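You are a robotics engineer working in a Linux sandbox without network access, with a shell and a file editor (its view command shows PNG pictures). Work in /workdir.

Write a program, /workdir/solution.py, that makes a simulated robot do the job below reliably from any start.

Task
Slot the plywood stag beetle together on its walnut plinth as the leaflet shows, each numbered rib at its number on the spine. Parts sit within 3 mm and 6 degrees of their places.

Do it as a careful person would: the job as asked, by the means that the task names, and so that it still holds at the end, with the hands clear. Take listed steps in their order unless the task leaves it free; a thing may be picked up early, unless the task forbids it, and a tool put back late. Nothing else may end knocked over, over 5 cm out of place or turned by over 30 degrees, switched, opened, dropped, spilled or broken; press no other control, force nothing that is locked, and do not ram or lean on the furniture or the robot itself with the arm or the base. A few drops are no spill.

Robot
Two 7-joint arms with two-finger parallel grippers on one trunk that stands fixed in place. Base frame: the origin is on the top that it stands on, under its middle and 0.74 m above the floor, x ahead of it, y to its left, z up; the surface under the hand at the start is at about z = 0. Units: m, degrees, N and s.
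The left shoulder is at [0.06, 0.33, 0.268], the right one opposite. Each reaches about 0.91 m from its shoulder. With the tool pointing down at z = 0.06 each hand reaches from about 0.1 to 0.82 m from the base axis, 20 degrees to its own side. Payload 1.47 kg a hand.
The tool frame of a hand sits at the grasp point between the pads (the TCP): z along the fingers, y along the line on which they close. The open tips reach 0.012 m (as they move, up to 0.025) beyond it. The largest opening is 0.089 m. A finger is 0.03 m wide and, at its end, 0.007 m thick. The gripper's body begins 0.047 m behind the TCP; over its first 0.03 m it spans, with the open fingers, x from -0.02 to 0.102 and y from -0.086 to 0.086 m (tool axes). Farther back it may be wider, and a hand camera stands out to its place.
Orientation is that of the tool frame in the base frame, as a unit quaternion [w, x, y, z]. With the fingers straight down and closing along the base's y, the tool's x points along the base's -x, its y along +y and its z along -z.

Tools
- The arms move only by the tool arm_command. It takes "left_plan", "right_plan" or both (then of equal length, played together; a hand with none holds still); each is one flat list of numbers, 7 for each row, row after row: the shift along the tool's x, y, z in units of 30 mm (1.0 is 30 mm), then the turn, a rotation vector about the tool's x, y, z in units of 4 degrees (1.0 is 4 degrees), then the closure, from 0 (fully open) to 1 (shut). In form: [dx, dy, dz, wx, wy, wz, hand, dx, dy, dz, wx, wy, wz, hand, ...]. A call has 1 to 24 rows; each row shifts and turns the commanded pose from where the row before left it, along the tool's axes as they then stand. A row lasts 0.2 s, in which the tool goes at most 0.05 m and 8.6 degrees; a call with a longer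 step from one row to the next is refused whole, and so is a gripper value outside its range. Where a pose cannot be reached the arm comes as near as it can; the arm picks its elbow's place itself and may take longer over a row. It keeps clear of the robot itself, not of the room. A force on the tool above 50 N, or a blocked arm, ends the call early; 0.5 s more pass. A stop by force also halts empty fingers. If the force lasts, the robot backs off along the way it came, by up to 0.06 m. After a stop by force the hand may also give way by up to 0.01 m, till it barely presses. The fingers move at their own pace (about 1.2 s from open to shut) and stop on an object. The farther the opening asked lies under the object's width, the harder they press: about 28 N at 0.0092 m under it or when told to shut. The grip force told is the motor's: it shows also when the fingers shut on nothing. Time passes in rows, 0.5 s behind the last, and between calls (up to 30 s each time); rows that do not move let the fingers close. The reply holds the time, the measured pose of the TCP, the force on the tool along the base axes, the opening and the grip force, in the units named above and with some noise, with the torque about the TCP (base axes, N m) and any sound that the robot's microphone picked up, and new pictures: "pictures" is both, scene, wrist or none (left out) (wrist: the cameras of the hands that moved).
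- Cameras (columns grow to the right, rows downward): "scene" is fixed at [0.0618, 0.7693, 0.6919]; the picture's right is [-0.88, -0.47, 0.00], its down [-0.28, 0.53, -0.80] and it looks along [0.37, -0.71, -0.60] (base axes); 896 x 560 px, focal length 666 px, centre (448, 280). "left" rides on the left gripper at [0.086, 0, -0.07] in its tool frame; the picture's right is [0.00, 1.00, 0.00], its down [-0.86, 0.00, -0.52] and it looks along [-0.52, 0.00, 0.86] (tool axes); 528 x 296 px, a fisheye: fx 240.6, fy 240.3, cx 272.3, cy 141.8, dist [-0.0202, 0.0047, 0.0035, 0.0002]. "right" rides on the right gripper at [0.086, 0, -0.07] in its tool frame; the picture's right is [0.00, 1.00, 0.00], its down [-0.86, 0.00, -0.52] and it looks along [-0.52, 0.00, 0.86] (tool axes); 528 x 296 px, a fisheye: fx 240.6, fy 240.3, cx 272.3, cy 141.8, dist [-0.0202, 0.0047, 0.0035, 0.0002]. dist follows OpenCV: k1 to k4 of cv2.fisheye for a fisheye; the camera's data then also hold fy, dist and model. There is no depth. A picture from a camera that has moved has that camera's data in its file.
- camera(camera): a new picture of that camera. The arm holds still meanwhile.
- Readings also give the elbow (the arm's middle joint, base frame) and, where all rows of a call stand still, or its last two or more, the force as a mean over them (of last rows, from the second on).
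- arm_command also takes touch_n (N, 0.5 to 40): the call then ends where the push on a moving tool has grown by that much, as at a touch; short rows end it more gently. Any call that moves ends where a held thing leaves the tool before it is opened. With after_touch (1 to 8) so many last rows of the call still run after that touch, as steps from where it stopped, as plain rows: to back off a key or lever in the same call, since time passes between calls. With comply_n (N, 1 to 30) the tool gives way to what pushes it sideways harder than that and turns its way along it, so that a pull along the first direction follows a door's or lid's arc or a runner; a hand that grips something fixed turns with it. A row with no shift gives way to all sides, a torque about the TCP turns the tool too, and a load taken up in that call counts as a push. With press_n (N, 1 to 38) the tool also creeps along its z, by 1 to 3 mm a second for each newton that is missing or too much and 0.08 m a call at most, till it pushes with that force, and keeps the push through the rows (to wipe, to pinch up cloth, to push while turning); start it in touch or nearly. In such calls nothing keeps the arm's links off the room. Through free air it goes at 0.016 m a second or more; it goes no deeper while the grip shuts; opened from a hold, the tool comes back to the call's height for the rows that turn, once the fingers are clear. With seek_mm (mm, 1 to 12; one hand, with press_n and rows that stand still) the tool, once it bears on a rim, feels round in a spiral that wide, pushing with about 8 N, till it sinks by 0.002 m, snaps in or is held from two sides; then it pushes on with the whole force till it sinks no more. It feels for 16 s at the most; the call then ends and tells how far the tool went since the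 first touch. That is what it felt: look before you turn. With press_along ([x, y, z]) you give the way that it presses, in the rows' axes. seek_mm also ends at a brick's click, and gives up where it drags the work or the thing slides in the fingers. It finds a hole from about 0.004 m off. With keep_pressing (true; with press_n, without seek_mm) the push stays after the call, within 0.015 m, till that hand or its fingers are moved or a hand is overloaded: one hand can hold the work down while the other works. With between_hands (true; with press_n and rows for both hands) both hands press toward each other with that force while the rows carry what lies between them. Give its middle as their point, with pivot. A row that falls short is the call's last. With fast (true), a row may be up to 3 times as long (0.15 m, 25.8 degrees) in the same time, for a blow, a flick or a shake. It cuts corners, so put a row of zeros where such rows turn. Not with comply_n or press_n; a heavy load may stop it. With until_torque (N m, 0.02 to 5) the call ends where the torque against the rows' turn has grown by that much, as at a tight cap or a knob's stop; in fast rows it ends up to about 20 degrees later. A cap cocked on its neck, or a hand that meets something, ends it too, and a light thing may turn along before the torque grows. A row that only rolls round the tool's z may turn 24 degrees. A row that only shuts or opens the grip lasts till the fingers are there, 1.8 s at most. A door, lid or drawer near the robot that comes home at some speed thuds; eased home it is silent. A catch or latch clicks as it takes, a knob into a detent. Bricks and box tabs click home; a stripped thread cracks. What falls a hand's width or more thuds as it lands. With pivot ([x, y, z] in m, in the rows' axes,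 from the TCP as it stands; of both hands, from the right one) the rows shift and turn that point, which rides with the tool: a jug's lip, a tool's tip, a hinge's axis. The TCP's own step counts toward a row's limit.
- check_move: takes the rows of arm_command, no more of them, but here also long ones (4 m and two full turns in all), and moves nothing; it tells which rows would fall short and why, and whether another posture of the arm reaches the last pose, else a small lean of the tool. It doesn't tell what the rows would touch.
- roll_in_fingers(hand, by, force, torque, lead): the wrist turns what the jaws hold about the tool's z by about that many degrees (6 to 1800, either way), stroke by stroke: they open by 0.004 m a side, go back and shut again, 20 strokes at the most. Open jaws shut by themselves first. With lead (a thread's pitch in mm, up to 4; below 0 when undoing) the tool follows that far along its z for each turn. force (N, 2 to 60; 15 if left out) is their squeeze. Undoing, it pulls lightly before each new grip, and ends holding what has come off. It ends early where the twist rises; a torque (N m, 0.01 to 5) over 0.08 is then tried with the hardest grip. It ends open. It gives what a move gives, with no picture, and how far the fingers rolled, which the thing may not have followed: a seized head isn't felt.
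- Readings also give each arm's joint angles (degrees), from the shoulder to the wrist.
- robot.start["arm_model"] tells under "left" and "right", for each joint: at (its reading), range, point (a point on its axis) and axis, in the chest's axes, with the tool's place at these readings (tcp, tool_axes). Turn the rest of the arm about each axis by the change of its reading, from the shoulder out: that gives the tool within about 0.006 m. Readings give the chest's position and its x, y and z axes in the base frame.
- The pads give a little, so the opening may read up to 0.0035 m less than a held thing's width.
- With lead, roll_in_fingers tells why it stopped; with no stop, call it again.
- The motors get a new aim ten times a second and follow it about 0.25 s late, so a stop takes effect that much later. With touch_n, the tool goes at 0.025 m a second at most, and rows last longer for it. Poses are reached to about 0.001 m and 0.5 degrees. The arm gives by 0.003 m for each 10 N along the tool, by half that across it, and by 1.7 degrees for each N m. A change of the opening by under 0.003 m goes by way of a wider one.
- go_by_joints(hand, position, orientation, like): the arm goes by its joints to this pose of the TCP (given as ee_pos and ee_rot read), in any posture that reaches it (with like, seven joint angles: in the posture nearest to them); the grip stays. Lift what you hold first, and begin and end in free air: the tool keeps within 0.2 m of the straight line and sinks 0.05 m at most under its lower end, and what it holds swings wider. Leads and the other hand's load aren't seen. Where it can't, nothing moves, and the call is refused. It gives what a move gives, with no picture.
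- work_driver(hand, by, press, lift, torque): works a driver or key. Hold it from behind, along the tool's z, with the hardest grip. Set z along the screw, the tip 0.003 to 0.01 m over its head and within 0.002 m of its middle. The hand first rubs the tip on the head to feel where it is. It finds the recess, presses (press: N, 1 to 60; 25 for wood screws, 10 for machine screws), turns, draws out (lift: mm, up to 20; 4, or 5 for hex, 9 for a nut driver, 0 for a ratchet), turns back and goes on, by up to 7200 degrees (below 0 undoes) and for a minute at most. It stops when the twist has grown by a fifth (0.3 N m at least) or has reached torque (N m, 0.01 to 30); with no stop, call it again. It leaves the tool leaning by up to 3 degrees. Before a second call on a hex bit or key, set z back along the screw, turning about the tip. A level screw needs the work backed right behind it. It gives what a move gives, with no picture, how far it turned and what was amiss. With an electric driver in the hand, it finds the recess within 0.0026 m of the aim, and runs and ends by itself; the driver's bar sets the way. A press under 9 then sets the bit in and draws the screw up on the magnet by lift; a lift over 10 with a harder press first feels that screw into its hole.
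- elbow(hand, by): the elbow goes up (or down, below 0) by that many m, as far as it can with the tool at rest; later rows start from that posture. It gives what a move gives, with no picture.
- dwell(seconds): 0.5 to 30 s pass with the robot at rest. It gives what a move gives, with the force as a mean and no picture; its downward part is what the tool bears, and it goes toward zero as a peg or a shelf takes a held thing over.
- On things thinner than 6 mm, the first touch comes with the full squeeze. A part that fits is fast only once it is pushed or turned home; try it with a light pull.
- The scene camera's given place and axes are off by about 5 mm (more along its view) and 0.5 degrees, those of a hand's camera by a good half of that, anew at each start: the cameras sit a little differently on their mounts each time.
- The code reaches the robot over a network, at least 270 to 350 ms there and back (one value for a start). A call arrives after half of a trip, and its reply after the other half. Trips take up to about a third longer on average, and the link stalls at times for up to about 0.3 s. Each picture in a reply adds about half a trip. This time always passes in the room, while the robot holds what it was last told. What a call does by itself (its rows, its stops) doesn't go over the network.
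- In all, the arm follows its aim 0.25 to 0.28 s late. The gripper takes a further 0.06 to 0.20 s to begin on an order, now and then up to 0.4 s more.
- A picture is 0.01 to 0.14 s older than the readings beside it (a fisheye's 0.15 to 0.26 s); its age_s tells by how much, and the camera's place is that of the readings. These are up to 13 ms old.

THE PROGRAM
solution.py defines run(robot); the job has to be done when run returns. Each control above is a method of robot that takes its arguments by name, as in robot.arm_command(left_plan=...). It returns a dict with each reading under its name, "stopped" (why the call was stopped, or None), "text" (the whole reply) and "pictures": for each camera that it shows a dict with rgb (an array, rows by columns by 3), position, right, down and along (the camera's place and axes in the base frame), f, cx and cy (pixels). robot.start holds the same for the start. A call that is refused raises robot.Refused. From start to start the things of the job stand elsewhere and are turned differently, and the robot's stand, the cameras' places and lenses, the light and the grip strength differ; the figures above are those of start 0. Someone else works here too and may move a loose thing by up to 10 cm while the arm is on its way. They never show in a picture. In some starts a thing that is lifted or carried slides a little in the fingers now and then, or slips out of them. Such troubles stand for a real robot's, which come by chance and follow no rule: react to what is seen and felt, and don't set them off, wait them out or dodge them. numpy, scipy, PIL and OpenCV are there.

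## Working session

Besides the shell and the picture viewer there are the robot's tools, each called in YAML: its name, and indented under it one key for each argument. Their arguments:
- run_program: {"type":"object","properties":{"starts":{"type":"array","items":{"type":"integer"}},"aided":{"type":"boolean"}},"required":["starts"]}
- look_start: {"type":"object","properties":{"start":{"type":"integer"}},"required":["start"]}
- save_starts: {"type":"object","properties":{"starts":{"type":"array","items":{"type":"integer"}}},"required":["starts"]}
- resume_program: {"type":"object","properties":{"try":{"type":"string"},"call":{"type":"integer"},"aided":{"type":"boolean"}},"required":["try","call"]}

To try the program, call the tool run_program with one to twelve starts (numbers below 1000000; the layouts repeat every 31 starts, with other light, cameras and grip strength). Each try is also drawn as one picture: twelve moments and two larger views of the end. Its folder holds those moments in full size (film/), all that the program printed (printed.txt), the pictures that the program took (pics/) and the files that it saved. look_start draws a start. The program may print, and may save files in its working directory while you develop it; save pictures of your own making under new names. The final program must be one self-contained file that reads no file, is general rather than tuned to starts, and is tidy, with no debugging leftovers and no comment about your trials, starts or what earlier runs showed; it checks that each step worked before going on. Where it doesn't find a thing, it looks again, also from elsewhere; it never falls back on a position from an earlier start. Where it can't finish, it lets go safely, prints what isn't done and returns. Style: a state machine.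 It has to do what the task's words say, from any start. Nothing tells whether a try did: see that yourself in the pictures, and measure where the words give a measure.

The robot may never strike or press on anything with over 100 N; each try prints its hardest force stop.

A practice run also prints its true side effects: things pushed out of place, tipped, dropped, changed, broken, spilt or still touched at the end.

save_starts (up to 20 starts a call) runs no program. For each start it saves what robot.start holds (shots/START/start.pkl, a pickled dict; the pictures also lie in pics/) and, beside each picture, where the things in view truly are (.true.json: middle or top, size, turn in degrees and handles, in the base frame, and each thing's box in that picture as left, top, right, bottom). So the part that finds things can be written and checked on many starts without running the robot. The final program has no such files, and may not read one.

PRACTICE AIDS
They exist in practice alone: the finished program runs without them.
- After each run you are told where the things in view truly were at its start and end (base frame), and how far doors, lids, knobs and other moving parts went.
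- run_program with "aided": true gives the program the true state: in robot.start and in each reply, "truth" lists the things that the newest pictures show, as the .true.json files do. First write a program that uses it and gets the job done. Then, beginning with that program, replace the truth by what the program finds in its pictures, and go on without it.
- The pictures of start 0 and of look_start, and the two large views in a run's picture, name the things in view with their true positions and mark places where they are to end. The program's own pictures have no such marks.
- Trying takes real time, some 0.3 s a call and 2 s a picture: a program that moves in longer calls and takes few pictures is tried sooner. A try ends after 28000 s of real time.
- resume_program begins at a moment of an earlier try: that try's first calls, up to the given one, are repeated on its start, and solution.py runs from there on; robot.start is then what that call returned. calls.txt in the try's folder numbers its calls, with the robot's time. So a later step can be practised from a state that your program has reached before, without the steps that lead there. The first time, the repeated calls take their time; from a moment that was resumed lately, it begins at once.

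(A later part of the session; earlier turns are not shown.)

```bash
cd /workdir && wc -l src/*.py && cat src/a_head.py src/b_shapes.py
```

```text
   74 src/a_head.py
  172 src/b_shapes.py
  225 src/c_kit.py
  217 src/d_vision.py
  116 src/e_survey.py
  156 src/f_reach.py
  285 src/g_arm.py
  182 src/h_scout.py
  164 src/i_plan.py
  187 src/j_job.py
 1778 total
"""Slots the plywood stag beetle together on its plinth, in the leaflet's order.

Every thing is found by fitting its known shape to the hand cameras' pictures. Each part is picked,
checked in the fingers, pressed home under force control and looked at again before the next one.
Lengths are millimetres, angles degrees, poses 4x4 matrices in the base frame.
"""
import itertools
import math
from collections import Counter, namedtuple
from contextlib import contextmanager
from functools import lru_cache, partial

import cv2
import numpy as np
from scipy.spatial.transform import Rotation


# ---------------------------------------------------------------- poses

def shift(x=0.0, y=0.0, z=0.0):
    pose = np.eye(4)
    pose[:3, 3] = x, y, z
    return pose


def turn(x=0.0, y=0.0, z=0.0):
    """The pose of a rotation vector."""
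    pose = np.eye(4)
    pose[:3, :3] = cv2.Rodrigues(np.radians([x, y, z]))[0]
    return pose


def inverse(pose):
    return np.linalg.inv(pose)


def apply(pose, points):
    return np.asarray(points, float) @ pose[:3, :3].T + pose[:3, 3]


def rotation_vector(pose):
    return Rotation.from_matrix(pose[:3, :3]).as_rotvec(degrees=True)


def separation(a, b):
    """Distance and angle between two poses."""
    between = inverse(a) @ b
    return np.linalg.norm(between[:3, 3]), np.linalg.norm(rotation_vector(between))


def heading(pose):
    return math.degrees(math.atan2(pose[1, 0], pose[0, 0]))


def unit(vectors):
    return vectors / (np.linalg.norm(vectors, axis=-1, keepdims=True) + 1e-12)


def sin(angle):
    return math.sin(math.radians(angle))


def cos(angle):
    return math.cos(math.radians(angle))


def wrap(angle):
    return (angle + 180) % 360 - 180


DOWN = turn(y=180)
FEET = (60, 330), (60, -330)   # where the arms stand


# ---------------------------------------------------------------- solids

TABLE, PAPER, WALNUT, UNKNOWN = (135, 142, 145), (190, 182, 168), (85, 52, 30), (235, 235, 235)
PLY, SHADED_PLY, BURNT = (205, 170, 120), (135, 102, 55), (42, 22, 6)
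RED, BLACK, GREY, YELLOW = (70, 20, 5), (33, 20, 8), (55, 45, 38), (190, 135, 15)


class Prism:
    """Closed loops (an outline and its holes) in the xy plane of a frame, extruded along its z."""

    def __init__(self, loops, thickness, frame, face, rim, spacing=3.0):
        self.loops = [np.array(loop, float) for loop in loops]
        self.half, self.frame, self.face, self.rim = thickness / 2, frame, face, rim
        self.start = np.vstack(self.loops)
        self.side = np.vstack([np.roll(loop, -1, 0) - loop for loop in self.loops])
        self.low = np.r_[self.start.min(0), -self.half]
        self.high = np.r_[self.start.max(0), self.half]
        self.spacing = spacing

    def edges(self):
        """Points along the edges through the corners and around both faces, with the edges' directions."""
        points = [(*corner, w * self.half) for corner in self.start for w in (-0.4, 0.4)]
        tangents = [(0, 0, 1)] * len(points)
        for start, side in zip(self.start, self.side):
            length = np.linalg.norm(side)
            count = max(round(length / self.spacing), int(length > 1.5))
            for k in range(count):
                for w in (-self.half, self.half):
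                    points.append((*(start + side * (k + 0.5) / count), w))
                    tangents.append((*side / length, 0))
        return apply(self.frame, points), np.array(tangents) @ self.frame[:3, :3].T

    def cast(self, origin, rays):
        """For rays in the prism's frame: which of them hit, how far away, and whether on a face."""
        with np.errstate(divide="ignore", invalid="ignore"):
            a, b = (self.low - 0.01 - origin) / rays, (self.high + 0.01 - origin) / rays
            enter, leave = np.maximum(np.minimum(a, b).max(1), 0), np.maximum(a, b).min(1)
            index = np.flatnonzero(enter < leave)
            flat, enter, leave = rays[index, :2], enter[index], leave[index]
            offset = self.start - origin[:2]
            cross = flat @ (self.side[:, ::-1] * (1, -1)).T
            along = flat @ (offset[:, ::-1] * (-1, 1)).T / cross
            depth = (offset[:, 0] * self.side[:, 1] - offset[:, 1] * self.side[:, 0]) / cross
        crossing = (along >= 0) & (along < 1) & (depth > enter[:, None])
        on_face = crossing.sum(1) % 2 == 1
        depth = np.where(on_face, enter, np.where(crossing, depth, np.inf).min(1))
        hit = depth < leave
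        return index[hit], depth[hit], on_face[hit]


class Ball:
    """A sphere that can stand among a thing's prisms."""

    def __init__(self, radius, frame, colour):
        self.radius, self.frame, self.face, self.rim = radius, frame, colour, colour
        self.low, self.high = np.full(3, -radius), np.full(3, radius)

    def edges(self):
        return apply(self.frame, [(0, 0, self.radius)]), self.frame[None, :3, 0]

    def cast(self, origin, rays):
        square = (rays @ origin) ** 2 - origin @ origin + self.radius ** 2
        index = np.flatnonzero(square > 0)
        return index, -rays[index] @ origin - np.sqrt(square[index]), index >= 0


class Thing:
    """A rigid body of prisms, placed relative to what carries it (None: the table)."""

    tint = np.eye(3)   # the mix of colours in which its edges are sought

    def __init__(self, name, prisms):
        self.name, self.prisms = name, prisms
        self.parent, self.local = None, None
        self.points, self.tangents = (np.vstack(column) for column in zip(*(p.edges() for p in prisms)))
        self.low, self.high = self.points.min(0), self.points.max(0)
        self.middle = (self.low + self.high) / 2
        self.radius = np.linalg.norm(self.high - self.middle) + 1

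    @property
    def pose(self):
        return self.local if self.parent is None else self.parent.pose @ self.local

    @property
    def known(self):
        return self.local is not None and (self.parent is None or self.parent.known)

    @property
    def held(self):
        return self.parent is not None and not isinstance(self.parent, Thing)

    @property
    def root(self):
        """The lowest thing of the stack that this one belongs to."""
        return self.parent.root if isinstance(self.parent, Thing) else self

    @property
    def centre(self):
        return apply(self.pose, self.middle)

    def contour(self, viewer):
        """Points, with directions, where a viewer at this place in the thing's frame may see an edge."""
        return self.points, self.tangents

    def attach(self, parent, pose):
        self.parent = parent
        self.local = pose if parent is None else inverse(parent.pose) @ pose


def rectangle(x, y, length, width, radius=0.0):
    corners = []
    for quarter, (sx, sy) in enumerate(((1, 1), (-1, 1), (-1, -1), (1, -1))):
        for angle in np.radians(90 * quarter + np.linspace(0, 90, 4 if radius else 1)):
            corners.append((x + sx * (length / 2 - radius) + radius * math.cos(angle),
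                            y + sy * (width / 2 - radius) + radius * math.sin(angle)))
    return corners


def circle(x, y, radius):
    angles = np.linspace(0, 2 * math.pi, int(4 * radius), endpoint=False)
    return np.c_[x + radius * np.cos(angles), y + radius * np.sin(angles)]


def dome(width, height, base):
    angles = np.radians(np.linspace(180, 0, 21))
    return np.c_[width / 2 * np.cos(angles), base + (height - base) * np.sin(angles)]


def mirrored(half):
    """A line symmetric about x = 0, from its half at positive x."""
    return [(-x, y) for x, y in half[::-1]] + list(half)


def notched(line, notches):
    """Cuts slots, each (x, floor), into a line that runs toward positive x."""
    line = np.array(line, float)
    for x, floor in notches:
        a, b = x - 3.15, x + 3.15
        rim_a, rim_b = np.interp((a, b), *line.T)
        slot = (a, rim_a), (a, floor), (b, floor), (b, rim_b)
        line = np.vstack([line[line[:, 0] < a], slot, line[line[:, 0] > b]])
    return line


def upright(bottom, top, face, rim):
    """A standing sheet of plywood between two lines: x along it, y through it, z up."""
    return [Prism([np.vstack([bottom, np.array(top)[::-1]])], 6, turn(x=90), face, rim)]


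def lying(loops, low, high, face, rim, spacing=3.0):
    return Prism(loops, high - low, shift(z=(low + high) / 2), face, rim, spacing)


def tip_reach(gap):
    """How far the finger tips reach beyond the TCP at an opening."""
    return math.sqrt(55 ** 2 - (gap / 2 - 9) ** 2) - 30


@lru_cache(None)
def hand_boxes(gap):
    """The hand as boxes (low corner, high corner) in the tool frame, at an opening."""
    inner, tip = gap / 2, tip_reach(gap)
    finger = [((-16, inner, tip - 7), (16, inner + 7, tip)),
              ((-16, inner, tip - 38), (16, inner + 11, tip - 7)),
              ((-19, inner, tip - 53), (19, inner + 22, tip - 38)),
              ((-20, inner / 2, -80), (20, min(inner + 49, 86), tip - 53))]
    other = [((low[0], -high[1], low[2]), (high[0], -low[1], high[2])) for low, high in finger]
    body = [((-20, -45, -77), (20, 45, -47)), ((-38, -52, -160), (38, 52, -77)),
            ((-60, -25, -120), (-38, 25, -85)), ((38, -16, -150), (106, 16, -72))]
    return np.array(finger + other + body, float)
```

```bash
cd /workdir && cat src/c_kit.py
```

```text
# ---------------------------------------------------------------- the kit

Grasp = namedtuple("Grasp", "tool width cost")   # the tool's pose in the part's frame

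SPINE = shift(5, 0, 46)   # the spine's place on the plinth
ACROSS = turn(z=90)
RACK_FLOOR = 6
LIGHTLY = 1.5   # newtons; much more ahead of the front legs would lever the tail out of the plinth
LEANS = range(-60, 61, 15)

# name: place along the plinth, foot from the middle, place in the rack
ARCHES = {"wide": (-72, 52, (63, 98)), "medium": (-6, 46, (-63, 102)), "narrow": (65, 40, (63, 58))}
# number: place along the spine, width, height, depth of the slot, place in the rack
RIBS = {1: (-110, 44, 32, 13, (-63, -68)), 2: (-88, 68, 40, 17, (63, -62)),
        3: (-66, 84, 47, 20, (-63, 0)), 4: (-44, 94, 51, 22, (-63, 68)),
        5: (-22, 100, 53, 24, (63, 18)), 6: (0, 88, 51, 22, (-63, 34)),
        7: (26, 78, 44, 19, (63, -22)), 8: (48, 62, 40, 17, (-63, -34))}


class Seat(namedtuple("Seat", "base place stroke force", defaults=[3.5])):
    """A place for a part on a base, how far the part slides down into it, and how hard it may be pushed."""

    @property
    def pose(self):
        return self.base.pose @ self.place


class Part(Thing):
    """A piece of the model: where a rack holds it, its seat in the model, how it may be held."""

    def __init__(self, name, prisms, rack, place, goal, grasps, symmetry=180):
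        super().__init__(name, prisms)
        self.parent, self.local, self.goal, self.grasps = rack, place, goal, grasps
        self.turns = [turn(z=angle) for angle in range(0, 360, symmetry)]   # that leave it looking the same
        self.rests = [np.eye(4)]
        self.stands = []   # seats in which it can be set down for a new grasp


def grasp(x, z, lean=0, cost=0.0, width=6, frame=np.eye(4)):
    """A grasp from above with the middle of the finger tips at (x, z), leaning toward positive x."""
    tool = frame @ shift(x, 0, z) @ turn(y=lean) @ DOWN @ shift(z=-tip_reach(width))
    return Grasp(tool, width, cost + abs(lean) / 10)


def corner_grasp(x, z, lean, width=6, frame=np.eye(4)):
    """A leaning grasp with the lower corner of the finger tips at (x, z)."""
    return grasp(x - math.copysign(16 * cos(lean), lean), z + 16 * abs(sin(lean)), lean, 0, width, frame)


def beside_slot(z, floor):
    """Grasps that leave the middle of a cross piece free for the spine."""
    return [grasp(side * (5 + 16 * cos(lean)), max(z, floor + 2 + 16 * sin(lean)), side * lean)
            for side in (1, -1) for lean in range(0, 61, 15)]


def make_plinth():
    holes = [rectangle(x, side * foot, 6.3, 10.3) for x, foot, _ in ARCHES.values() for side in (1, -1)]
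    holes.append(rectangle(-5, -63, 40.3, 6.3))
    return Thing("plinth", [lying([rectangle(0, 0, 228, 154, 8)], 0, 12, BLACK, BLACK, 10),
                            lying([rectangle(0, 0, 220, 146, 8), *holes], 12, 24, WALNUT, BURNT, 6)])


class Rack(Thing):
    """A board with slots, each (x, y, length). Blurred by shadows, these are drawn but not used as edges."""

    def __init__(self, name, slots):
        outline = rectangle(0, 0, 260, 250, 10)
        super().__init__(name, [lying([outline], 0, 16, PLY, BURNT, 6)])
        holes = [rectangle(x, y, length + 0.6, 6.4) for x, y, length in slots]
        self.prisms, self.slots = [lying([outline, *holes], 0, 16, PLY, BURNT)], slots

    def stands(self, part):
        foot = np.ptp(part.points[part.points[:, 2] < 10, 0])
        return [Seat(self, shift(x, y, RACK_FLOOR), 10) for x, y, length in self.slots if length > foot - 0.5]


def make_leaflet():
    """The board that leans back from its foot, which runs along y."""
    return Thing("leaflet", [Prism([rectangle(152, 0, 304, 424)], 3, turn(y=-61), PAPER, PAPER, 12)])


def make_arch(name, rack, plinth):
    x, foot, seat = ARCHES[name]
    under = [(16, 34), (16, 41.5), (foot - 11.5, 49), (foot - 5, 19), (foot - 5, 0), (foot + 5, 0)]
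    over = [(16, 58), (16, 50.5), (foot - 11, 58.7), (foot - 4.7, 56), (foot + 5, 17.5)]
    top = mirrored([(3.15, 46), (3.15, 58), *over])
    return Part(name + " leg arch", upright(mirrored(under), top, BLACK, BLACK), rack, shift(*seat, RACK_FLOOR),
                Seat(plinth, shift(x, 0, 12) @ ACROSS, 12), [grasp(0, 37, lean) for lean in LEANS])


def make_spine(rack, plinth):
    bottom = [(-127, 28), (-113, 11), (-91, 0), (91, 0), (126, 33)]
    top = [(-122, 41), (-114, 47), (-107, 52), (-92, 57), (-85, 60), (-70, 64.5), (-63, 67), (-48, 69.5),
           (-41, 71), (-26, 72.5), (-19, 72.5), (-4, 71), (4, 70), (12, 65), (16, 63), (30, 63), (44, 61),
           (51, 58), (58, 56), (62, 46), (81.9, 46), (82, 66), (110, 66), (110.1, 46), (126, 46)]
    bottom = notched(bottom, [(x - SPINE[0, 3], 12) for x, _, _ in ARCHES.values()])
    top = notched(top, [(x, 26 + depth) for x, _, _, depth, _ in RIBS.values()] + [(72, 34), (96, 59)])
    return Part("spine", upright(bottom, top, SHADED_PLY, BURNT), rack, shift(2, 100, RACK_FLOOR),
                Seat(plinth, SPINE, 24), [grasp(-8, 44, lean) for lean in LEANS], 360)


def make_rib(number, rack, spine):
    x, width, height, depth, seat = RIBS[number]
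    bottom = notched([(-width / 2, 0), (width / 2, 0)], [(0, depth)])
    top = notched(dome(width, height, 3.5), [(-20, 21), (20, 21)] if 2 <= number <= 5 else [])
    colour = RED if number <= 6 else BLACK
    return Part(f"rib {number}", upright(bottom, top, colour, colour), rack, shift(*seat, RACK_FLOOR),
                Seat(spine, shift(x, 0, 26) @ ACROSS, height - 4), beside_slot(max(height - 27, 14.5), 10))


def make_neck(spine):
    bottom = notched(mirrored([(14, 0), (24, 12)]), [(0, 12)])
    return Part("neck", upright(bottom, mirrored([(24, 24)]), SHADED_PLY, BURNT), None, None,
                Seat(spine, shift(72, 0, 22) @ ACROSS, 24), beside_slot(9, 0))


def make_rail(side, rack, spine):
    bottom = notched([(-45, 0), (45, 0)], [(x, 6) for x in (-33, -11, 11, 33)])
    grasps = [grasp(-11, 33), grasp(-24, 30, -19), corner_grasp(5, 29.5, 15), corner_grasp(1.5, 28, 30),
              corner_grasp(-2, 28.5, 45), corner_grasp(-2, 28.5, -45)]
    return Part(f"{'left' if side > 0 else 'right'} wing rail", upright(bottom, dome(90, 40, 7), SHADED_PLY, BURNT),
                rack, shift(-62 * side, 55, RACK_FLOOR), Seat(spine, shift(-55, 20 * side, 41), 34), grasps)


def make_head(rack, spine):
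    half = [(-32, 19), (-29.5, 24.5), (-24, 27), (27, 27), (32, 25.5), (35, 22), (52, 29), (74, 25.5), (88, 11),
            (88, 5), (81, 5), (70.5, 18), (66.5, 18.5), (63.5, 11.5), (60, 11.5), (55, 20.5), (52, 20.5), (36, 13)]
    outline = half + [(x, -y) for x, y in half[::-1]]
    holes = [rectangle(0, 0, 28.3, 6.3), circle(24, 15, 2.7), circle(24, -15, 2.7)]
    return Part("head", [lying([outline, *holes], 0, 6, GREY, BLACK)], rack, shift(-58, -72, 26),
                Seat(spine, shift(96, 0, 46), 20, LIGHTLY), [grasp(12, -3, lean, width=54) for lean in LEANS], 360)


class Eye(Part):
    """A domed bead on a stem."""

    tint = np.outer((0.7, 0, -0.7), (1, 1, 1))

    def __init__(self, side, head):
        solids = [lying([circle(0, 0, 2.5)], 0, 5, YELLOW, YELLOW), lying([circle(0, 0, 6.5)], 5, 13.5, YELLOW, YELLOW),
                  Ball(6.5, shift(z=13.5), YELLOW)]
        grasps = [grasp(x, 8, 0, x / 8, 13) for x in (0, 8)]
        grasps += [corner_grasp(x, 6.8, lean, 13) for x, lean in ((6, 15), (3, 30), (1, 45))]
        super().__init__(f"{'left' if side > 0 else 'right'} eye", solids, None, None,
                         Seat(head, shift(24, 15 * side, 1), 5, LIGHTLY), grasps, 30)

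    def contour(self, viewer):
        sight = unit(viewer - (0, 0, 13.5))
        side = unit(np.cross((0, 0, 1), sight))
        normals = circle(0, 0, 6.5) / 6.5 @ (side, np.cross(sight, side))
        normals = normals[normals[:, 2] > 0]
        flanks = [sign * radius * side + (0, 0, z) for sign in (1, -1)
                  for radius, heights in ((2.5, (1, 2.5, 4)), (6.5, (6, 7.5, 9, 10.5, 12))) for z in heights]
        rims = self.points[:, 2] < 6
        return (np.vstack([6.5 * normals + (0, 0, 13.5), flanks, self.points[rims]]),
                np.vstack([np.cross(sight, normals), [(0, 0, 1)] * len(flanks), self.tangents[rims]]))


def make_plate(rack, plinth):
    prisms = upright(mirrored([(20, 0), (20, 12), (38, 12)]), mirrored([(38, 32)]), SHADED_PLY, BURNT)
    grasps = [corner_grasp(x, 14, lean, 76, turn(z=-90)) for x, lean in ((27, 0), (24, 10), (18, 20), (10, 35), (3, 50))]
    return Part("title plate", prisms, rack, shift(-62, 10, RACK_FLOOR),
                Seat(plinth, shift(-5, -63, 12), 12), grasps, 360)


def make_feeler(rack, spine):
    under = [(13, 0), (13, 4), (29.5, 8), (41, 23), (45, 25), (46.5, 29)]
    over = [(13, 14), (13, 10.3), (26, 13.4), (36.4, 27), (37, 32), (41.5, 33.8), (45, 32)]
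    prisms = upright(notched(mirrored(under), [(0, 7)]), mirrored(over), BLACK, BLACK)
    grasps = [grasp(side * 38, 14.5 + lean / 4, side * lean) for side in (1, -1) for lean in (0, 15, 30)]
    return Part("feeler", prisms, rack, shift(63, -102, RACK_FLOOR),
                Seat(spine, shift(96, 0, 52) @ ACROSS, 14, LIGHTLY), grasps)


class Kit:
    """All that stands on the table; the parts are listed in the leaflet's order."""

    def __init__(self):
        slots = [(*seat, 2 * foot + 10) for _, foot, seat in ARCHES.values()]
        slots += [(*seat, width) for _, width, _, _, seat in RIBS.values()] + [(63, -102, 64), (-63, -102, 48)]
        ribs = Rack("rack of the ribs", slots)
        rest = Rack("rack of the spine", [(-3, 100, 214), (62, 55, 90), (-62, 55, 90), (-62, 10, 40), (50, 5, 5), (95, 5, 5)])
        self.plinth, self.racks, self.leaflet = make_plinth(), [ribs, rest], make_leaflet()
        self.spine = spine = make_spine(rest, self.plinth)
        self.neck, self.head = make_neck(spine), make_head(rest, spine)
        self.eyes = [Eye(1, self.head), Eye(-1, self.head)]
        self.parts = [*(make_arch(name, ribs, self.plinth) for name in ARCHES), spine,
                      *(make_rib(number, ribs, spine) for number in RIBS), self.neck,
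                      make_rail(1, rest, spine), make_rail(-1, rest, spine), self.head, *self.eyes,
                      make_plate(rest, self.plinth), make_feeler(ribs, spine)]
        for part in self.parts:
            part.stands = ribs.stands(part) + rest.stands(part)
        spine.stands, self.head.stands = [Seat(rest, spine.local, 10)], [Seat(rest, self.head.local, 0)]
        for eye in self.eyes:
            eye.stands = [Seat(rest, shift(x, y, 11), 5) for x, y, _ in rest.slots[-2:]]

    def things(self):
        return [thing for thing in (self.plinth, *self.racks, self.leaflet, *self.parts) if thing.known]

    def resting(self, but=None):
        """The things that no hand holds."""
        return [thing for thing in self.things() if not thing.held and thing is not but]

    def on(self, carrier):
        return [part for part in self.parts if part.parent is carrier and part.known]

    def stack(self, thing):
        """A thing and all that it carries."""
        return [thing, *(carried for part in self.on(thing) for carried in self.stack(part))]

    def vacant(self, part, seat):
        others = [other for other in self.resting(part) if isinstance(other, Part)]
        return distance_to(others, apply(seat.pose, part.points)).min() > 5

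    @contextmanager
    def imagining(self, parts):
        """For the while, takes these parts to be in their places."""
        before = [(part.parent, part.local) for part in parts]
        for part in parts:
            part.parent, part.local = part.goal.base, part.goal.place
        yield
        for part, state in zip(parts, before):
            part.parent, part.local = state
```

```bash
cd /workdir && cat src/f_reach.py src/g_arm.py
```

```text
# ---------------------------------------------------------------- reach and clearance

UPPER_ARM, FOREARM, WRIST = np.array([52.5, 0, 293]), np.array([-77.5, 0, 342.5]), np.array([-76, 0, 246.8])
JOINT_RANGE = np.array([(-175, 175), (-116, 118), (-175, 175), (-3, 179), (-175, 175), (-95, 178), (-175, 175)])
FARTHEST = 690   # nothing of the robot goes farther ahead than this
# balls (x, y, z, radius) that cover the camera mast, the arm's links, and the hand without its fingers
MAST_BALLS = [(0, 0, z, 64) for z in (0, 40, 80)] + [(22 - 0.22 * z, 0, z, 42) for z in range(120, 760, 30)]
LINK_BALLS = ([(0, 0, 0, 100), (0, 0, 90, 95), (10, 0, 190, 70), (52, 0, 293, 95)],
              [(-60, 0, 70, 85), (-77, 0, 160, 55), (-77, 0, 250, 65), (-77, 0, 342, 70)], [(-76, 0, 20, 55)])
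HAND_BALLS = [(0, 0, -165, 45), (-8, 0, -105, 58), (0, 0, -65, 45), (92, 0, -82, 22), (60, 0, -125, 15)]
BEYOND_SHOULDER, BEYOND_ELBOW = np.s_[:, 2:], np.s_[:, 5:]   # of an arm's balls


def spin(angles, i, j):
    """Rotation matrices that turn axis i toward axis j."""
    angles = np.radians(angles)
    matrix = np.zeros(np.shape(angles) + (3, 3))
    matrix[..., 3 - i - j, 3 - i - j] = 1
    matrix[..., i, i] = matrix[..., j, j] = np.cos(angles)
    matrix[..., j, i], matrix[..., i, j] = np.sin(angles), -np.sin(angles)
    return matrix


def about_z(angles):
    return spin(angles, 0, 1)


def about_y(angles):
    return spin(angles, 2, 0)


def box_distance(points, low, high):
    """Signed distance of points from a box."""
    outside = np.maximum(low - points, points - high)
    return np.linalg.norm(np.maximum(outside, 0), axis=-1) + np.minimum(outside.max(-1), 0)


def distance_to(things, points):
    """Distance of points from the table and from the boxes around the things."""
    distances = [box_distance(apply(inverse(thing.pose @ prism.frame), points), prism.low, prism.high)
                 for thing in things for prism in thing.prisms]
    return np.min([points[..., 2], *distances], axis=0)


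def ball_gap(a, b):
    """The least distance between two sets of balls."""
    a, b = a.reshape(-1, 1, 4), b.reshape(1, -1, 4)
    return (np.linalg.norm(a[..., :3] - b[..., :3], axis=-1) - a[..., 3] - b[..., 3]).min()


@lru_cache(None)
def hand_points(gap):
    """Points on the edges and faces of the hand's boxes."""
    return np.vstack([list(itertools.product(*np.linspace(low, high, 4).T)) for low, high in hand_boxes(gap)])


def hand_distance(tool, gap, points):
    """How near a hand is to the nearest of these points, up to 10 mm."""
    boxes = hand_boxes(round(gap))
    return box_distance(apply(inverse(tool), points)[:, None], boxes[:, 0], boxes[:, 1]).min(initial=10)


def hand_clearance(tool, gap, things):
    """How near the hand comes to the things as it sinks straight down to a pose."""
    hand = apply(tool, hand_points(round(gap)))
    clearance = distance_to([thing for thing in things if not isinstance(thing, Part)], hand).min()
    if clearance < 0:
        return clearance
    points = np.vstack([apply(thing.pose, thing.points) for thing in things])
    points = points[((points > hand.min(0) - 10) & (points < hand.max(0) + 10)).all(1)]
    points = np.vstack([points - (0, 0, rise) for rise in (0, 10, 25, 45)])
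    return min(clearance, hand_distance(tool, gap, points[points[:, 2] > hand[:, 2].min() - 10]))


class Linkage:
    """The kinematics of one arm; side is 1 for the left and -1 for the right."""

    def __init__(self, side):
        self.shoulder = np.array([60, 330 * side, 268])
        self.signs = np.array([-side, 1, -side, 1, -side, 1, -side])
        own, other = FEET[::side]   # the robot keeps a hand much farther from the other arm than from its own
        self.fixtures = np.array([*MAST_BALLS, (*own, 268, 92), (*other, 268, 135),
                                  *((*foot, z, radius) for foot, radius in ((own, 58), (other, 112))
                                    for z in range(0, 300, 40))])

    def frames(self, joints):
        """Origins and axes of the upper arm, the forearm, the wrist and the tool in these postures."""
        q = np.atleast_2d(joints) * self.signs
        upper = about_z(q[:, 0]) @ about_y(q[:, 1]) @ about_z(q[:, 2])
        fore = upper @ about_y(q[:, 3])
        last = fore @ about_z(q[:, 4]) @ about_y(q[:, 5])
        elbow = self.shoulder + upper @ UPPER_ARM
        wrist = elbow + fore @ FOREARM
        return [(np.broadcast_to(self.shoulder, elbow.shape), upper), (elbow, fore), (wrist, last),
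                (wrist + last @ WRIST, last @ about_z(q[:, 6] + 180))]

    def tool(self, joints):
        origins, axes = self.frames(joints)[-1]
        return np.vstack([np.c_[axes[0], origins[0]], (0, 0, 0, 1)])

    def balls(self, joints, hand):
        """Balls that cover the arm in these postures, those of the hand (given in the tool frame) last."""
        links = [np.array(balls, float) for balls in (*LINK_BALLS, hand)]
        centres = np.hstack([origin[:, None] + balls[:, :3] @ axes.transpose(0, 2, 1)
                             for (origin, axes), balls in zip(self.frames(joints), links)])
        return np.dstack([centres, np.broadcast_to(np.vstack(links)[:, 3], centres.shape[:2])])

    def solutions(self, tool):
        """All postures that reach a pose well within the joints' ranges, for each degree of the last joint."""
        q7 = np.arange(-170.0, 171)
        last = tool[:3, :3] @ about_z(-q7 - 180)
        back = np.einsum("nji,nj->ni", last, self.shoulder - tool[:3, 3] + last @ WRIST)
        a, b = np.linalg.norm(UPPER_ARM), np.linalg.norm(FOREARM)
        found = []
        with np.errstate(invalid="ignore"):
            q4 = np.degrees(np.arccos(((back ** 2).sum(1) - a * a - b * b) / (2 * a * b))
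                            + math.atan2(*UPPER_ARM[::2]) - math.atan2(*FOREARM[::2]))
            seen = -(about_y(-q4) @ UPPER_ARM + FOREARM)
            for branch in (1, -1):
                q6 = np.degrees(branch * np.arccos(seen[:, 2] / np.hypot(back[:, 0], back[:, 2]))
                                - np.arctan2(back[:, 0], back[:, 2]))
                turned = np.einsum("nij,nj->ni", about_y(q6), back)
                q5 = np.degrees(np.arctan2(0, seen[:, 0]) - np.arctan2(turned[:, 1], turned[:, 0]))
                upper = last @ about_y(-q6) @ about_z(-q5) @ about_y(-q4)
                for s in (1, -1):
                    first = np.degrees([np.arctan2(s * upper[:, 1, 2], s * upper[:, 0, 2]), s * np.arccos(upper[:, 2, 2]),
                                        np.arctan2(s * upper[:, 2, 1], -s * upper[:, 2, 0])])
                    found.append(np.c_[first.T, q4, wrap(q5), wrap(q6), q7] * self.signs)
            found = np.vstack(found)
            return found[((found > JOINT_RANGE[:, 0] + 4) & (found < JOINT_RANGE[:, 1] - 4)).all(1)]

    def track(self, start, end, joints):
        """The postures along a straight move without a turn (None if the arm cannot follow it smoothly)."""
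        way, postures = (end - start)[:3, 3], [joints]
        for share in np.linspace(0, 1, 1 + math.ceil(np.linalg.norm(way) / 30))[1:]:
            found = self.solutions(shift(*share * way) @ start)
            steps = np.linalg.norm(found - postures[-1], axis=1)
            if steps.min(initial=360) > 30:
                return None
            postures.append(found[steps.argmin()])
        return np.array(postures)

    def ranked(self, tool):
        """A few unlike postures with how awkward they are, the most natural (elbow up, joints mid-range) first."""
        found = self.solutions(tool)
        found = found[(np.abs(found[:, [0, 2]]) < (140, 50)).all(1)]
        slack = np.minimum(found - JOINT_RANGE[:, 0], JOINT_RANGE[:, 1] - found)
        cost = (found[:, 2] / 15) ** 2 + (found[:, 4] / 110) ** 4 + (np.clip(16 - slack, 0, None) ** 2).sum(1) / 60
        for _ in range(5):
            if len(found):
                best = found[cost.argmin()]
                yield best, cost.min()
                unlike = np.abs(found - best).max(1) > 12
                found, cost = found[unlike], cost[unlike]


# ---------------------------------------------------------------- the arms

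ARMS_APART = 30
# to be tried in turn: the height to which the hand rises, and the number of tucked postures on its way
ROUTES = (0, 0), (150, 0), (190, 0), (240, 0), (190, 1), (290, 0), (190, 2), (290, 1), (290, 2), (0, 1), (0, 2)
GIVE = 0.15   # mm by which a hand yields sideways to a newton


class Trouble(Exception):
    """A step did not work out."""


class NoWay(Trouble):
    """An arm cannot get where it is wanted."""


class Lost(Trouble):
    """A thing is not where it was believed to be."""

    def __init__(self, thing, how="is not where it was"):
        super().__init__(f"the {thing.name} {how}")
        self.thing = thing


def raised(pose, height):
    """The pose, lifted to a height if it is lower."""
    return shift(z=max(height - pose[2, 3], 0)) @ pose


def viewpoint(target, distance, azimuth, elevation):
    """The tool pose from which the camera sees the target along this direction, clear of the fingers."""
    camera = turn(z=azimuth) @ turn(y=elevation - 67) @ DOWN @ CAMERA_MOUNT
    camera[:3, 3] = apply(shift(*target) @ turn(z=azimuth) @ turn(y=elevation), (-distance, 0, 0))
    return camera @ inverse(CAMERA_MOUNT)


def tucked(joints):
    """A posture like this one, with the hand upright and high in the middle of the reach."""
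    wrist = (math.copysign(165, joints[4]), -70) if abs(joints[4]) > 115 else (0, 70)
    return np.array([np.clip(joints[0] + joints[2], -100, 100), -15, 0, 125, *wrist, joints[6]])


def direct(swing):
    """Whether the TCP keeps near enough to the straight line for the robot to take this very swing."""
    track = swing[:, -1, :3]
    stray = np.linalg.norm(track - np.linspace(track[0], track[-1], len(track)), axis=1).max()
    return stray < 170 and track[:, 2].min() > min(track[0, 2], track[-1, 2]) - 40


class Camera:
    """Where a hand camera sits on its hand."""

    def __init__(self, arm):
        self.parent, self.local, self.middle = arm, CAMERA_MOUNT, np.zeros(3)


class Arm:
    known = True

    def __init__(self, robot, kit, name):
        self.robot, self.kit, self.name = robot, kit, name
        self.side = 1 if name == "left" else -1
        self.linkage, self.camera, self.other = Linkage(self.side), Camera(self), None
        self.read(robot.start)
        self.aim, self.closure = self.pose, 0.0

    def read(self, reply):
        w, *xyz = reply[self.name + "_ee_rot"]
        self.pose = shift(*1000 * np.array(reply[self.name + "_ee_pos"]))
        self.pose[:3, :3] = Rotation.from_quat([*xyz, w]).as_matrix()
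        self.joints = np.array(reply[self.name + "_joint angles"])
        self.gap = 1000 * reply[self.name + "_grip_width"]
        self.force = np.array(reply.get(self.name + "_mean force") or reply[self.name + "_force"])

    def call(self, control, **arguments):
        reply = getattr(self.robot, control)(**arguments)
        self.read(reply)
        self.other.read(reply)
        if reply["stopped"]:
            self.aim = self.pose
        for arm in (self, self.other):
            if self.kit.on(arm) and arm.gap < 2.5:
                self.aim = self.pose
                raise Lost(self.kit.on(arm)[0], "has left the fingers")
        return reply

    # ---- moves by rows

    def follow(self, poses, **options):
        """One row to each pose. Returns the last reply."""
        for first in range(0, len(poses), 24):
            plan = []
            for pose in poses[first:first + 24]:
                step = inverse(self.aim) @ pose
                plan += [*step[:3, 3] / 30, *rotation_vector(step) / 4, self.closure]
                self.aim = pose
            reply = self.call("arm_command", **{self.name + "_plan": [float(v) for v in plan]}, **options)
            if reply["stopped"] or separation(self.aim, self.pose)[0] > 8:
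                self.aim = self.pose
                break
        return reply

    def move(self, *legs, **options):
        """Straight legs, each (pose, mm a row). Returns whether the hand got to their end."""
        poses = [self.aim]
        for target, pace in legs:
            start = poses[-1]
            distance, angle = separation(start, target)
            rows = max(1, math.ceil(distance / pace), math.ceil(angle / 7))
            way, twist = target[:3, 3] - start[:3, 3], rotation_vector(inverse(start) @ target)
            poses += [shift(*way * k / rows) @ start @ turn(*twist * k / rows) for k in range(1, rows + 1)]
        stopped = self.follow(poses[1:], **options)["stopped"]
        return not stopped and separation(poses[-1], self.pose)[0] < 8

    def set_gap(self, gap):
        closure = float(np.interp(gap, (0, 5.9, 18.1, 44.1, 61.9, 88.9), (1, 0.93, 0.8, 0.5, 0.3, 0)))
        if closure != self.closure:
            self.closure = closure
            self.follow([self.aim])

    def lower(self, target, stroke, force):
        """Feels its way down to a pose, easing off and trying a little aside wherever it is held up."""
        centre, depth, stuck = np.zeros(2), stroke, 0
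        while stuck < 9:
            aside = centre + 0.4 * math.sqrt(max(stuck - 1, 0)) * about_z(137.5 * stuck)[:2, 0]
            eased = shift(*aside, (self.pose - target)[2, 3] + 2.5) @ target
            if stuck:
                self.move((eased, 1.5))
            self.move((shift(*aside, -0.7) @ target, force / 3), touch_n=force)
            *offset, height = (self.pose - target)[:3, 3]
            if height < (1.1 if stuck < 2 else 2):
                return True
            stuck += 1
            if height < depth - 2:
                centre, depth, stuck = offset + GIVE * self.force[:2], height, 0
        return False

    def picture(self):
        picture = self.follow([self.aim], pictures="wrist")["pictures"][self.name]
        axes = np.array([picture["right"], picture["down"], picture["along"]]).T
        self.pose = self.pose.copy()
        self.pose[:3, :3] = Rotation.from_matrix(axes @ CAMERA_MOUNT[:3, :3].T).as_matrix()
        return View(self, picture, [(arm.pose, arm.gap) for arm in (self, self.other)])

    # ---- free moves

    def balls(self, joints):
        """Balls that cover the arm and what it holds; the last one marks the TCP."""
        hand = HAND_BALLS + [(0, side * (self.gap / 2 + out), z, radius)
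                             for side in (1, -1) for out, z, radius in ((4, 8, 19), (20, -38, 28))]
        for part in self.kit.on(self):
            hand += [(*point, 4) for point in apply(part.local, part.points[::12])]
        return self.linkage.balls(joints, hand + [(0, 0, 0, 0)])

    def self_room(self, balls):
        """The least distance of forearm and hand from the robot's fixed parts and the wall."""
        outer = balls[BEYOND_ELBOW]
        return min((FARTHEST - outer[..., 0] - outer[..., 3]).min(), ball_gap(outer, self.linkage.fixtures))

    @staticmethod
    def room(balls, things):
        """The least distance of forearm and hand from the table and the things."""
        outer = balls[BEYOND_ELBOW]
        return (distance_to(things, outer[..., :3]) - outer[..., 3]).min()

    def posture(self, tool, retreat=np.eye(4)):
        """The posture for a pose that allows a shift from there, and how awkward it is (or None and infinity)."""
        leaflet = [self.kit.leaflet] if self.kit.leaflet.known else []
        for joints, cost in self.linkage.ranked(tool):
            postures = self.linkage.track(tool, retreat @ tool, joints)
            if postures is not None:
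                balls = self.linkage.balls(postures, HAND_BALLS)
                free = min(self.self_room(balls), self.room(balls, leaflet))
                if free > 3:
                    return joints, cost + max(25 - free, 0) / 8
        return None, np.inf

    def swing(self, start, end):
        """The balls swept between two postures, and the stops that keep the TCP near straight lines."""
        swept = self.balls(np.linspace(start, end, 3 + int(np.abs(start - end).max() / 3)))
        if direct(swept):
            return swept, [end]
        middle = (start + end) / 2
        return swept, self.swing(start, middle)[1] + self.swing(middle, end)[1]

    def climb(self, pose, joints, height):
        """The pose as near to a height as the arm can lift it, and the postures on the way there."""
        postures = self.linkage.track(pose, raised(pose, height), joints)
        return self.climb(pose, joints, height - 30) if postures is None else (raised(pose, height), postures)

    def routes(self, target, joints):
        """Clear ways: straight up to a pose, swings through postures, straight down. With the balls swept."""
        for height, detours in ROUTES:
            (start, up), (end, down) = self.climb(self.aim, self.joints, height), self.climb(target, joints, height)
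            between = ([], [(up[-1] + down[-1]) / 2], [up[-1], down[-1]])[detours]
            postures = [up[-1], *map(tucked, between), down[-1]]
            swings, stops = zip(*map(self.swing, postures, postures[1:]))
            swept = np.vstack([self.balls(up), *swings, self.balls(down)])
            if (self.room(np.vstack(swings), self.kit.resting()) > 8
                    and self.self_room(swept) > min(self.self_room(swept[:1]) - 2, -3)):
                yield (start, end), sum(stops, []), swept

    def gap_to(self, swept, joints=None):
        """The distance of this arm's moving links from the balls that the other arm sweeps."""
        return ball_gap(swept, self.balls(self.joints if joints is None else joints)[BEYOND_SHOULDER])

    def go(self, target, joints=None, priority=True):
        """Takes the hand to a pose around all that is known; with priority, the other arm gives way."""
        joints = self.posture(target)[0] if joints is None else joints
        if joints is None:
            raise NoWay(f"the {self.name} arm cannot reach there")
        apart = min(ARMS_APART, self.other.gap_to(self.balls(self.joints)) - 5)
        for insist in (False, True)[:1 + priority]:
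            for ends, stops, swept in self.routes(target, joints):
                if insist:
                    self.other.make_way(swept)
                elif self.other.gap_to(swept) < apart:
                    continue
                if self.travel(ends, stops, target):
                    return
        raise NoWay(f"the {self.name} arm finds no clear way")

    def travel(self, ends, stops, target):
        """Follows a route. Returns False where the robot will not."""
        if separation(self.aim, ends[0])[0] > 1 and not self.move((ends[0], 30)):
            return False
        for pose, joints in zip([*map(self.linkage.tool, stops[:-1]), ends[1]], stops):
            x, y, z, w = Rotation.from_matrix(pose[:3, :3]).as_quat().tolist()
            try:
                reply = self.call("go_by_joints", hand=self.name, position=(pose[:3, 3] / 1000).tolist(),
                                  orientation=[w, x, y, z], like=joints.tolist())
            except self.robot.Refused:
                return False
            if reply["stopped"]:
                raise Trouble(f"the {self.name} arm was stopped: {reply['stopped']}")
            self.aim = pose
        return separation(self.aim, target)[0] < 1 or self.move((target, 15))

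    def hover(self, stance, priority=True):
        """Goes to where a stance is drawn back to."""
        pose = stance.back @ stance.tool
        self.go(pose, self.linkage.track(stance.tool, pose, stance.joints)[-1], priority)

    def parking(self, azimuth, radius):
        return shift(*self.linkage.shoulder[:2], 330) @ turn(z=azimuth * self.side) @ shift(radius) @ turn(x=180)

    def make_way(self, swept):
        """Parks the arm toward its own side, unless it is well clear of what the other arm will sweep."""
        if self.gap_to(swept) > 3 * ARMS_APART:
            return
        parks = []
        for azimuth, radius in ((45, 280), (75, 280), (75, 380), (100, 400), (20, 400)):
            pose = self.parking(azimuth, radius)
            joints = next(self.linkage.ranked(pose))[0]
            parks.append((min(self.gap_to(swept, joints), 3 * ARMS_APART), pose, joints))
        gap, pose, joints = max(parks, key=lambda park: park[0])
        if gap < 0:
            raise NoWay("the arms would meet")
        self.go(pose, joints, priority=False)

    def look(self, target, sights, keep_clear=None):
        """A picture of a point along the best feasible sight, each (cost, distance, azimuth, elevation).

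        With keep_clear, the balls of the other arm at its work, that arm stays where it is.
        """
        options = []
        for cost, *sight in sorted(sights):
            if len(options) > 2 and cost > options[2][0]:
                break
            pose = viewpoint(target, *sight)
            joints, awkward = self.posture(pose)
            if joints is None or self.room(self.balls(joints), self.kit.resting()) < 15:
                continue
            if keep_clear is None or self.gap_to(keep_clear, joints) > ARMS_APART + 5:
                options.append((cost + awkward / 2 + np.abs(joints - self.joints).max() / 100, pose, joints))
                options.sort(key=lambda option: option[0])
        for _, pose, joints in options[:6]:
            try:
                self.go(pose, joints, priority=keep_clear is None)
                return self.picture()
            except NoWay:
                continue
        raise NoWay(f"the {self.name} arm cannot look there")
```

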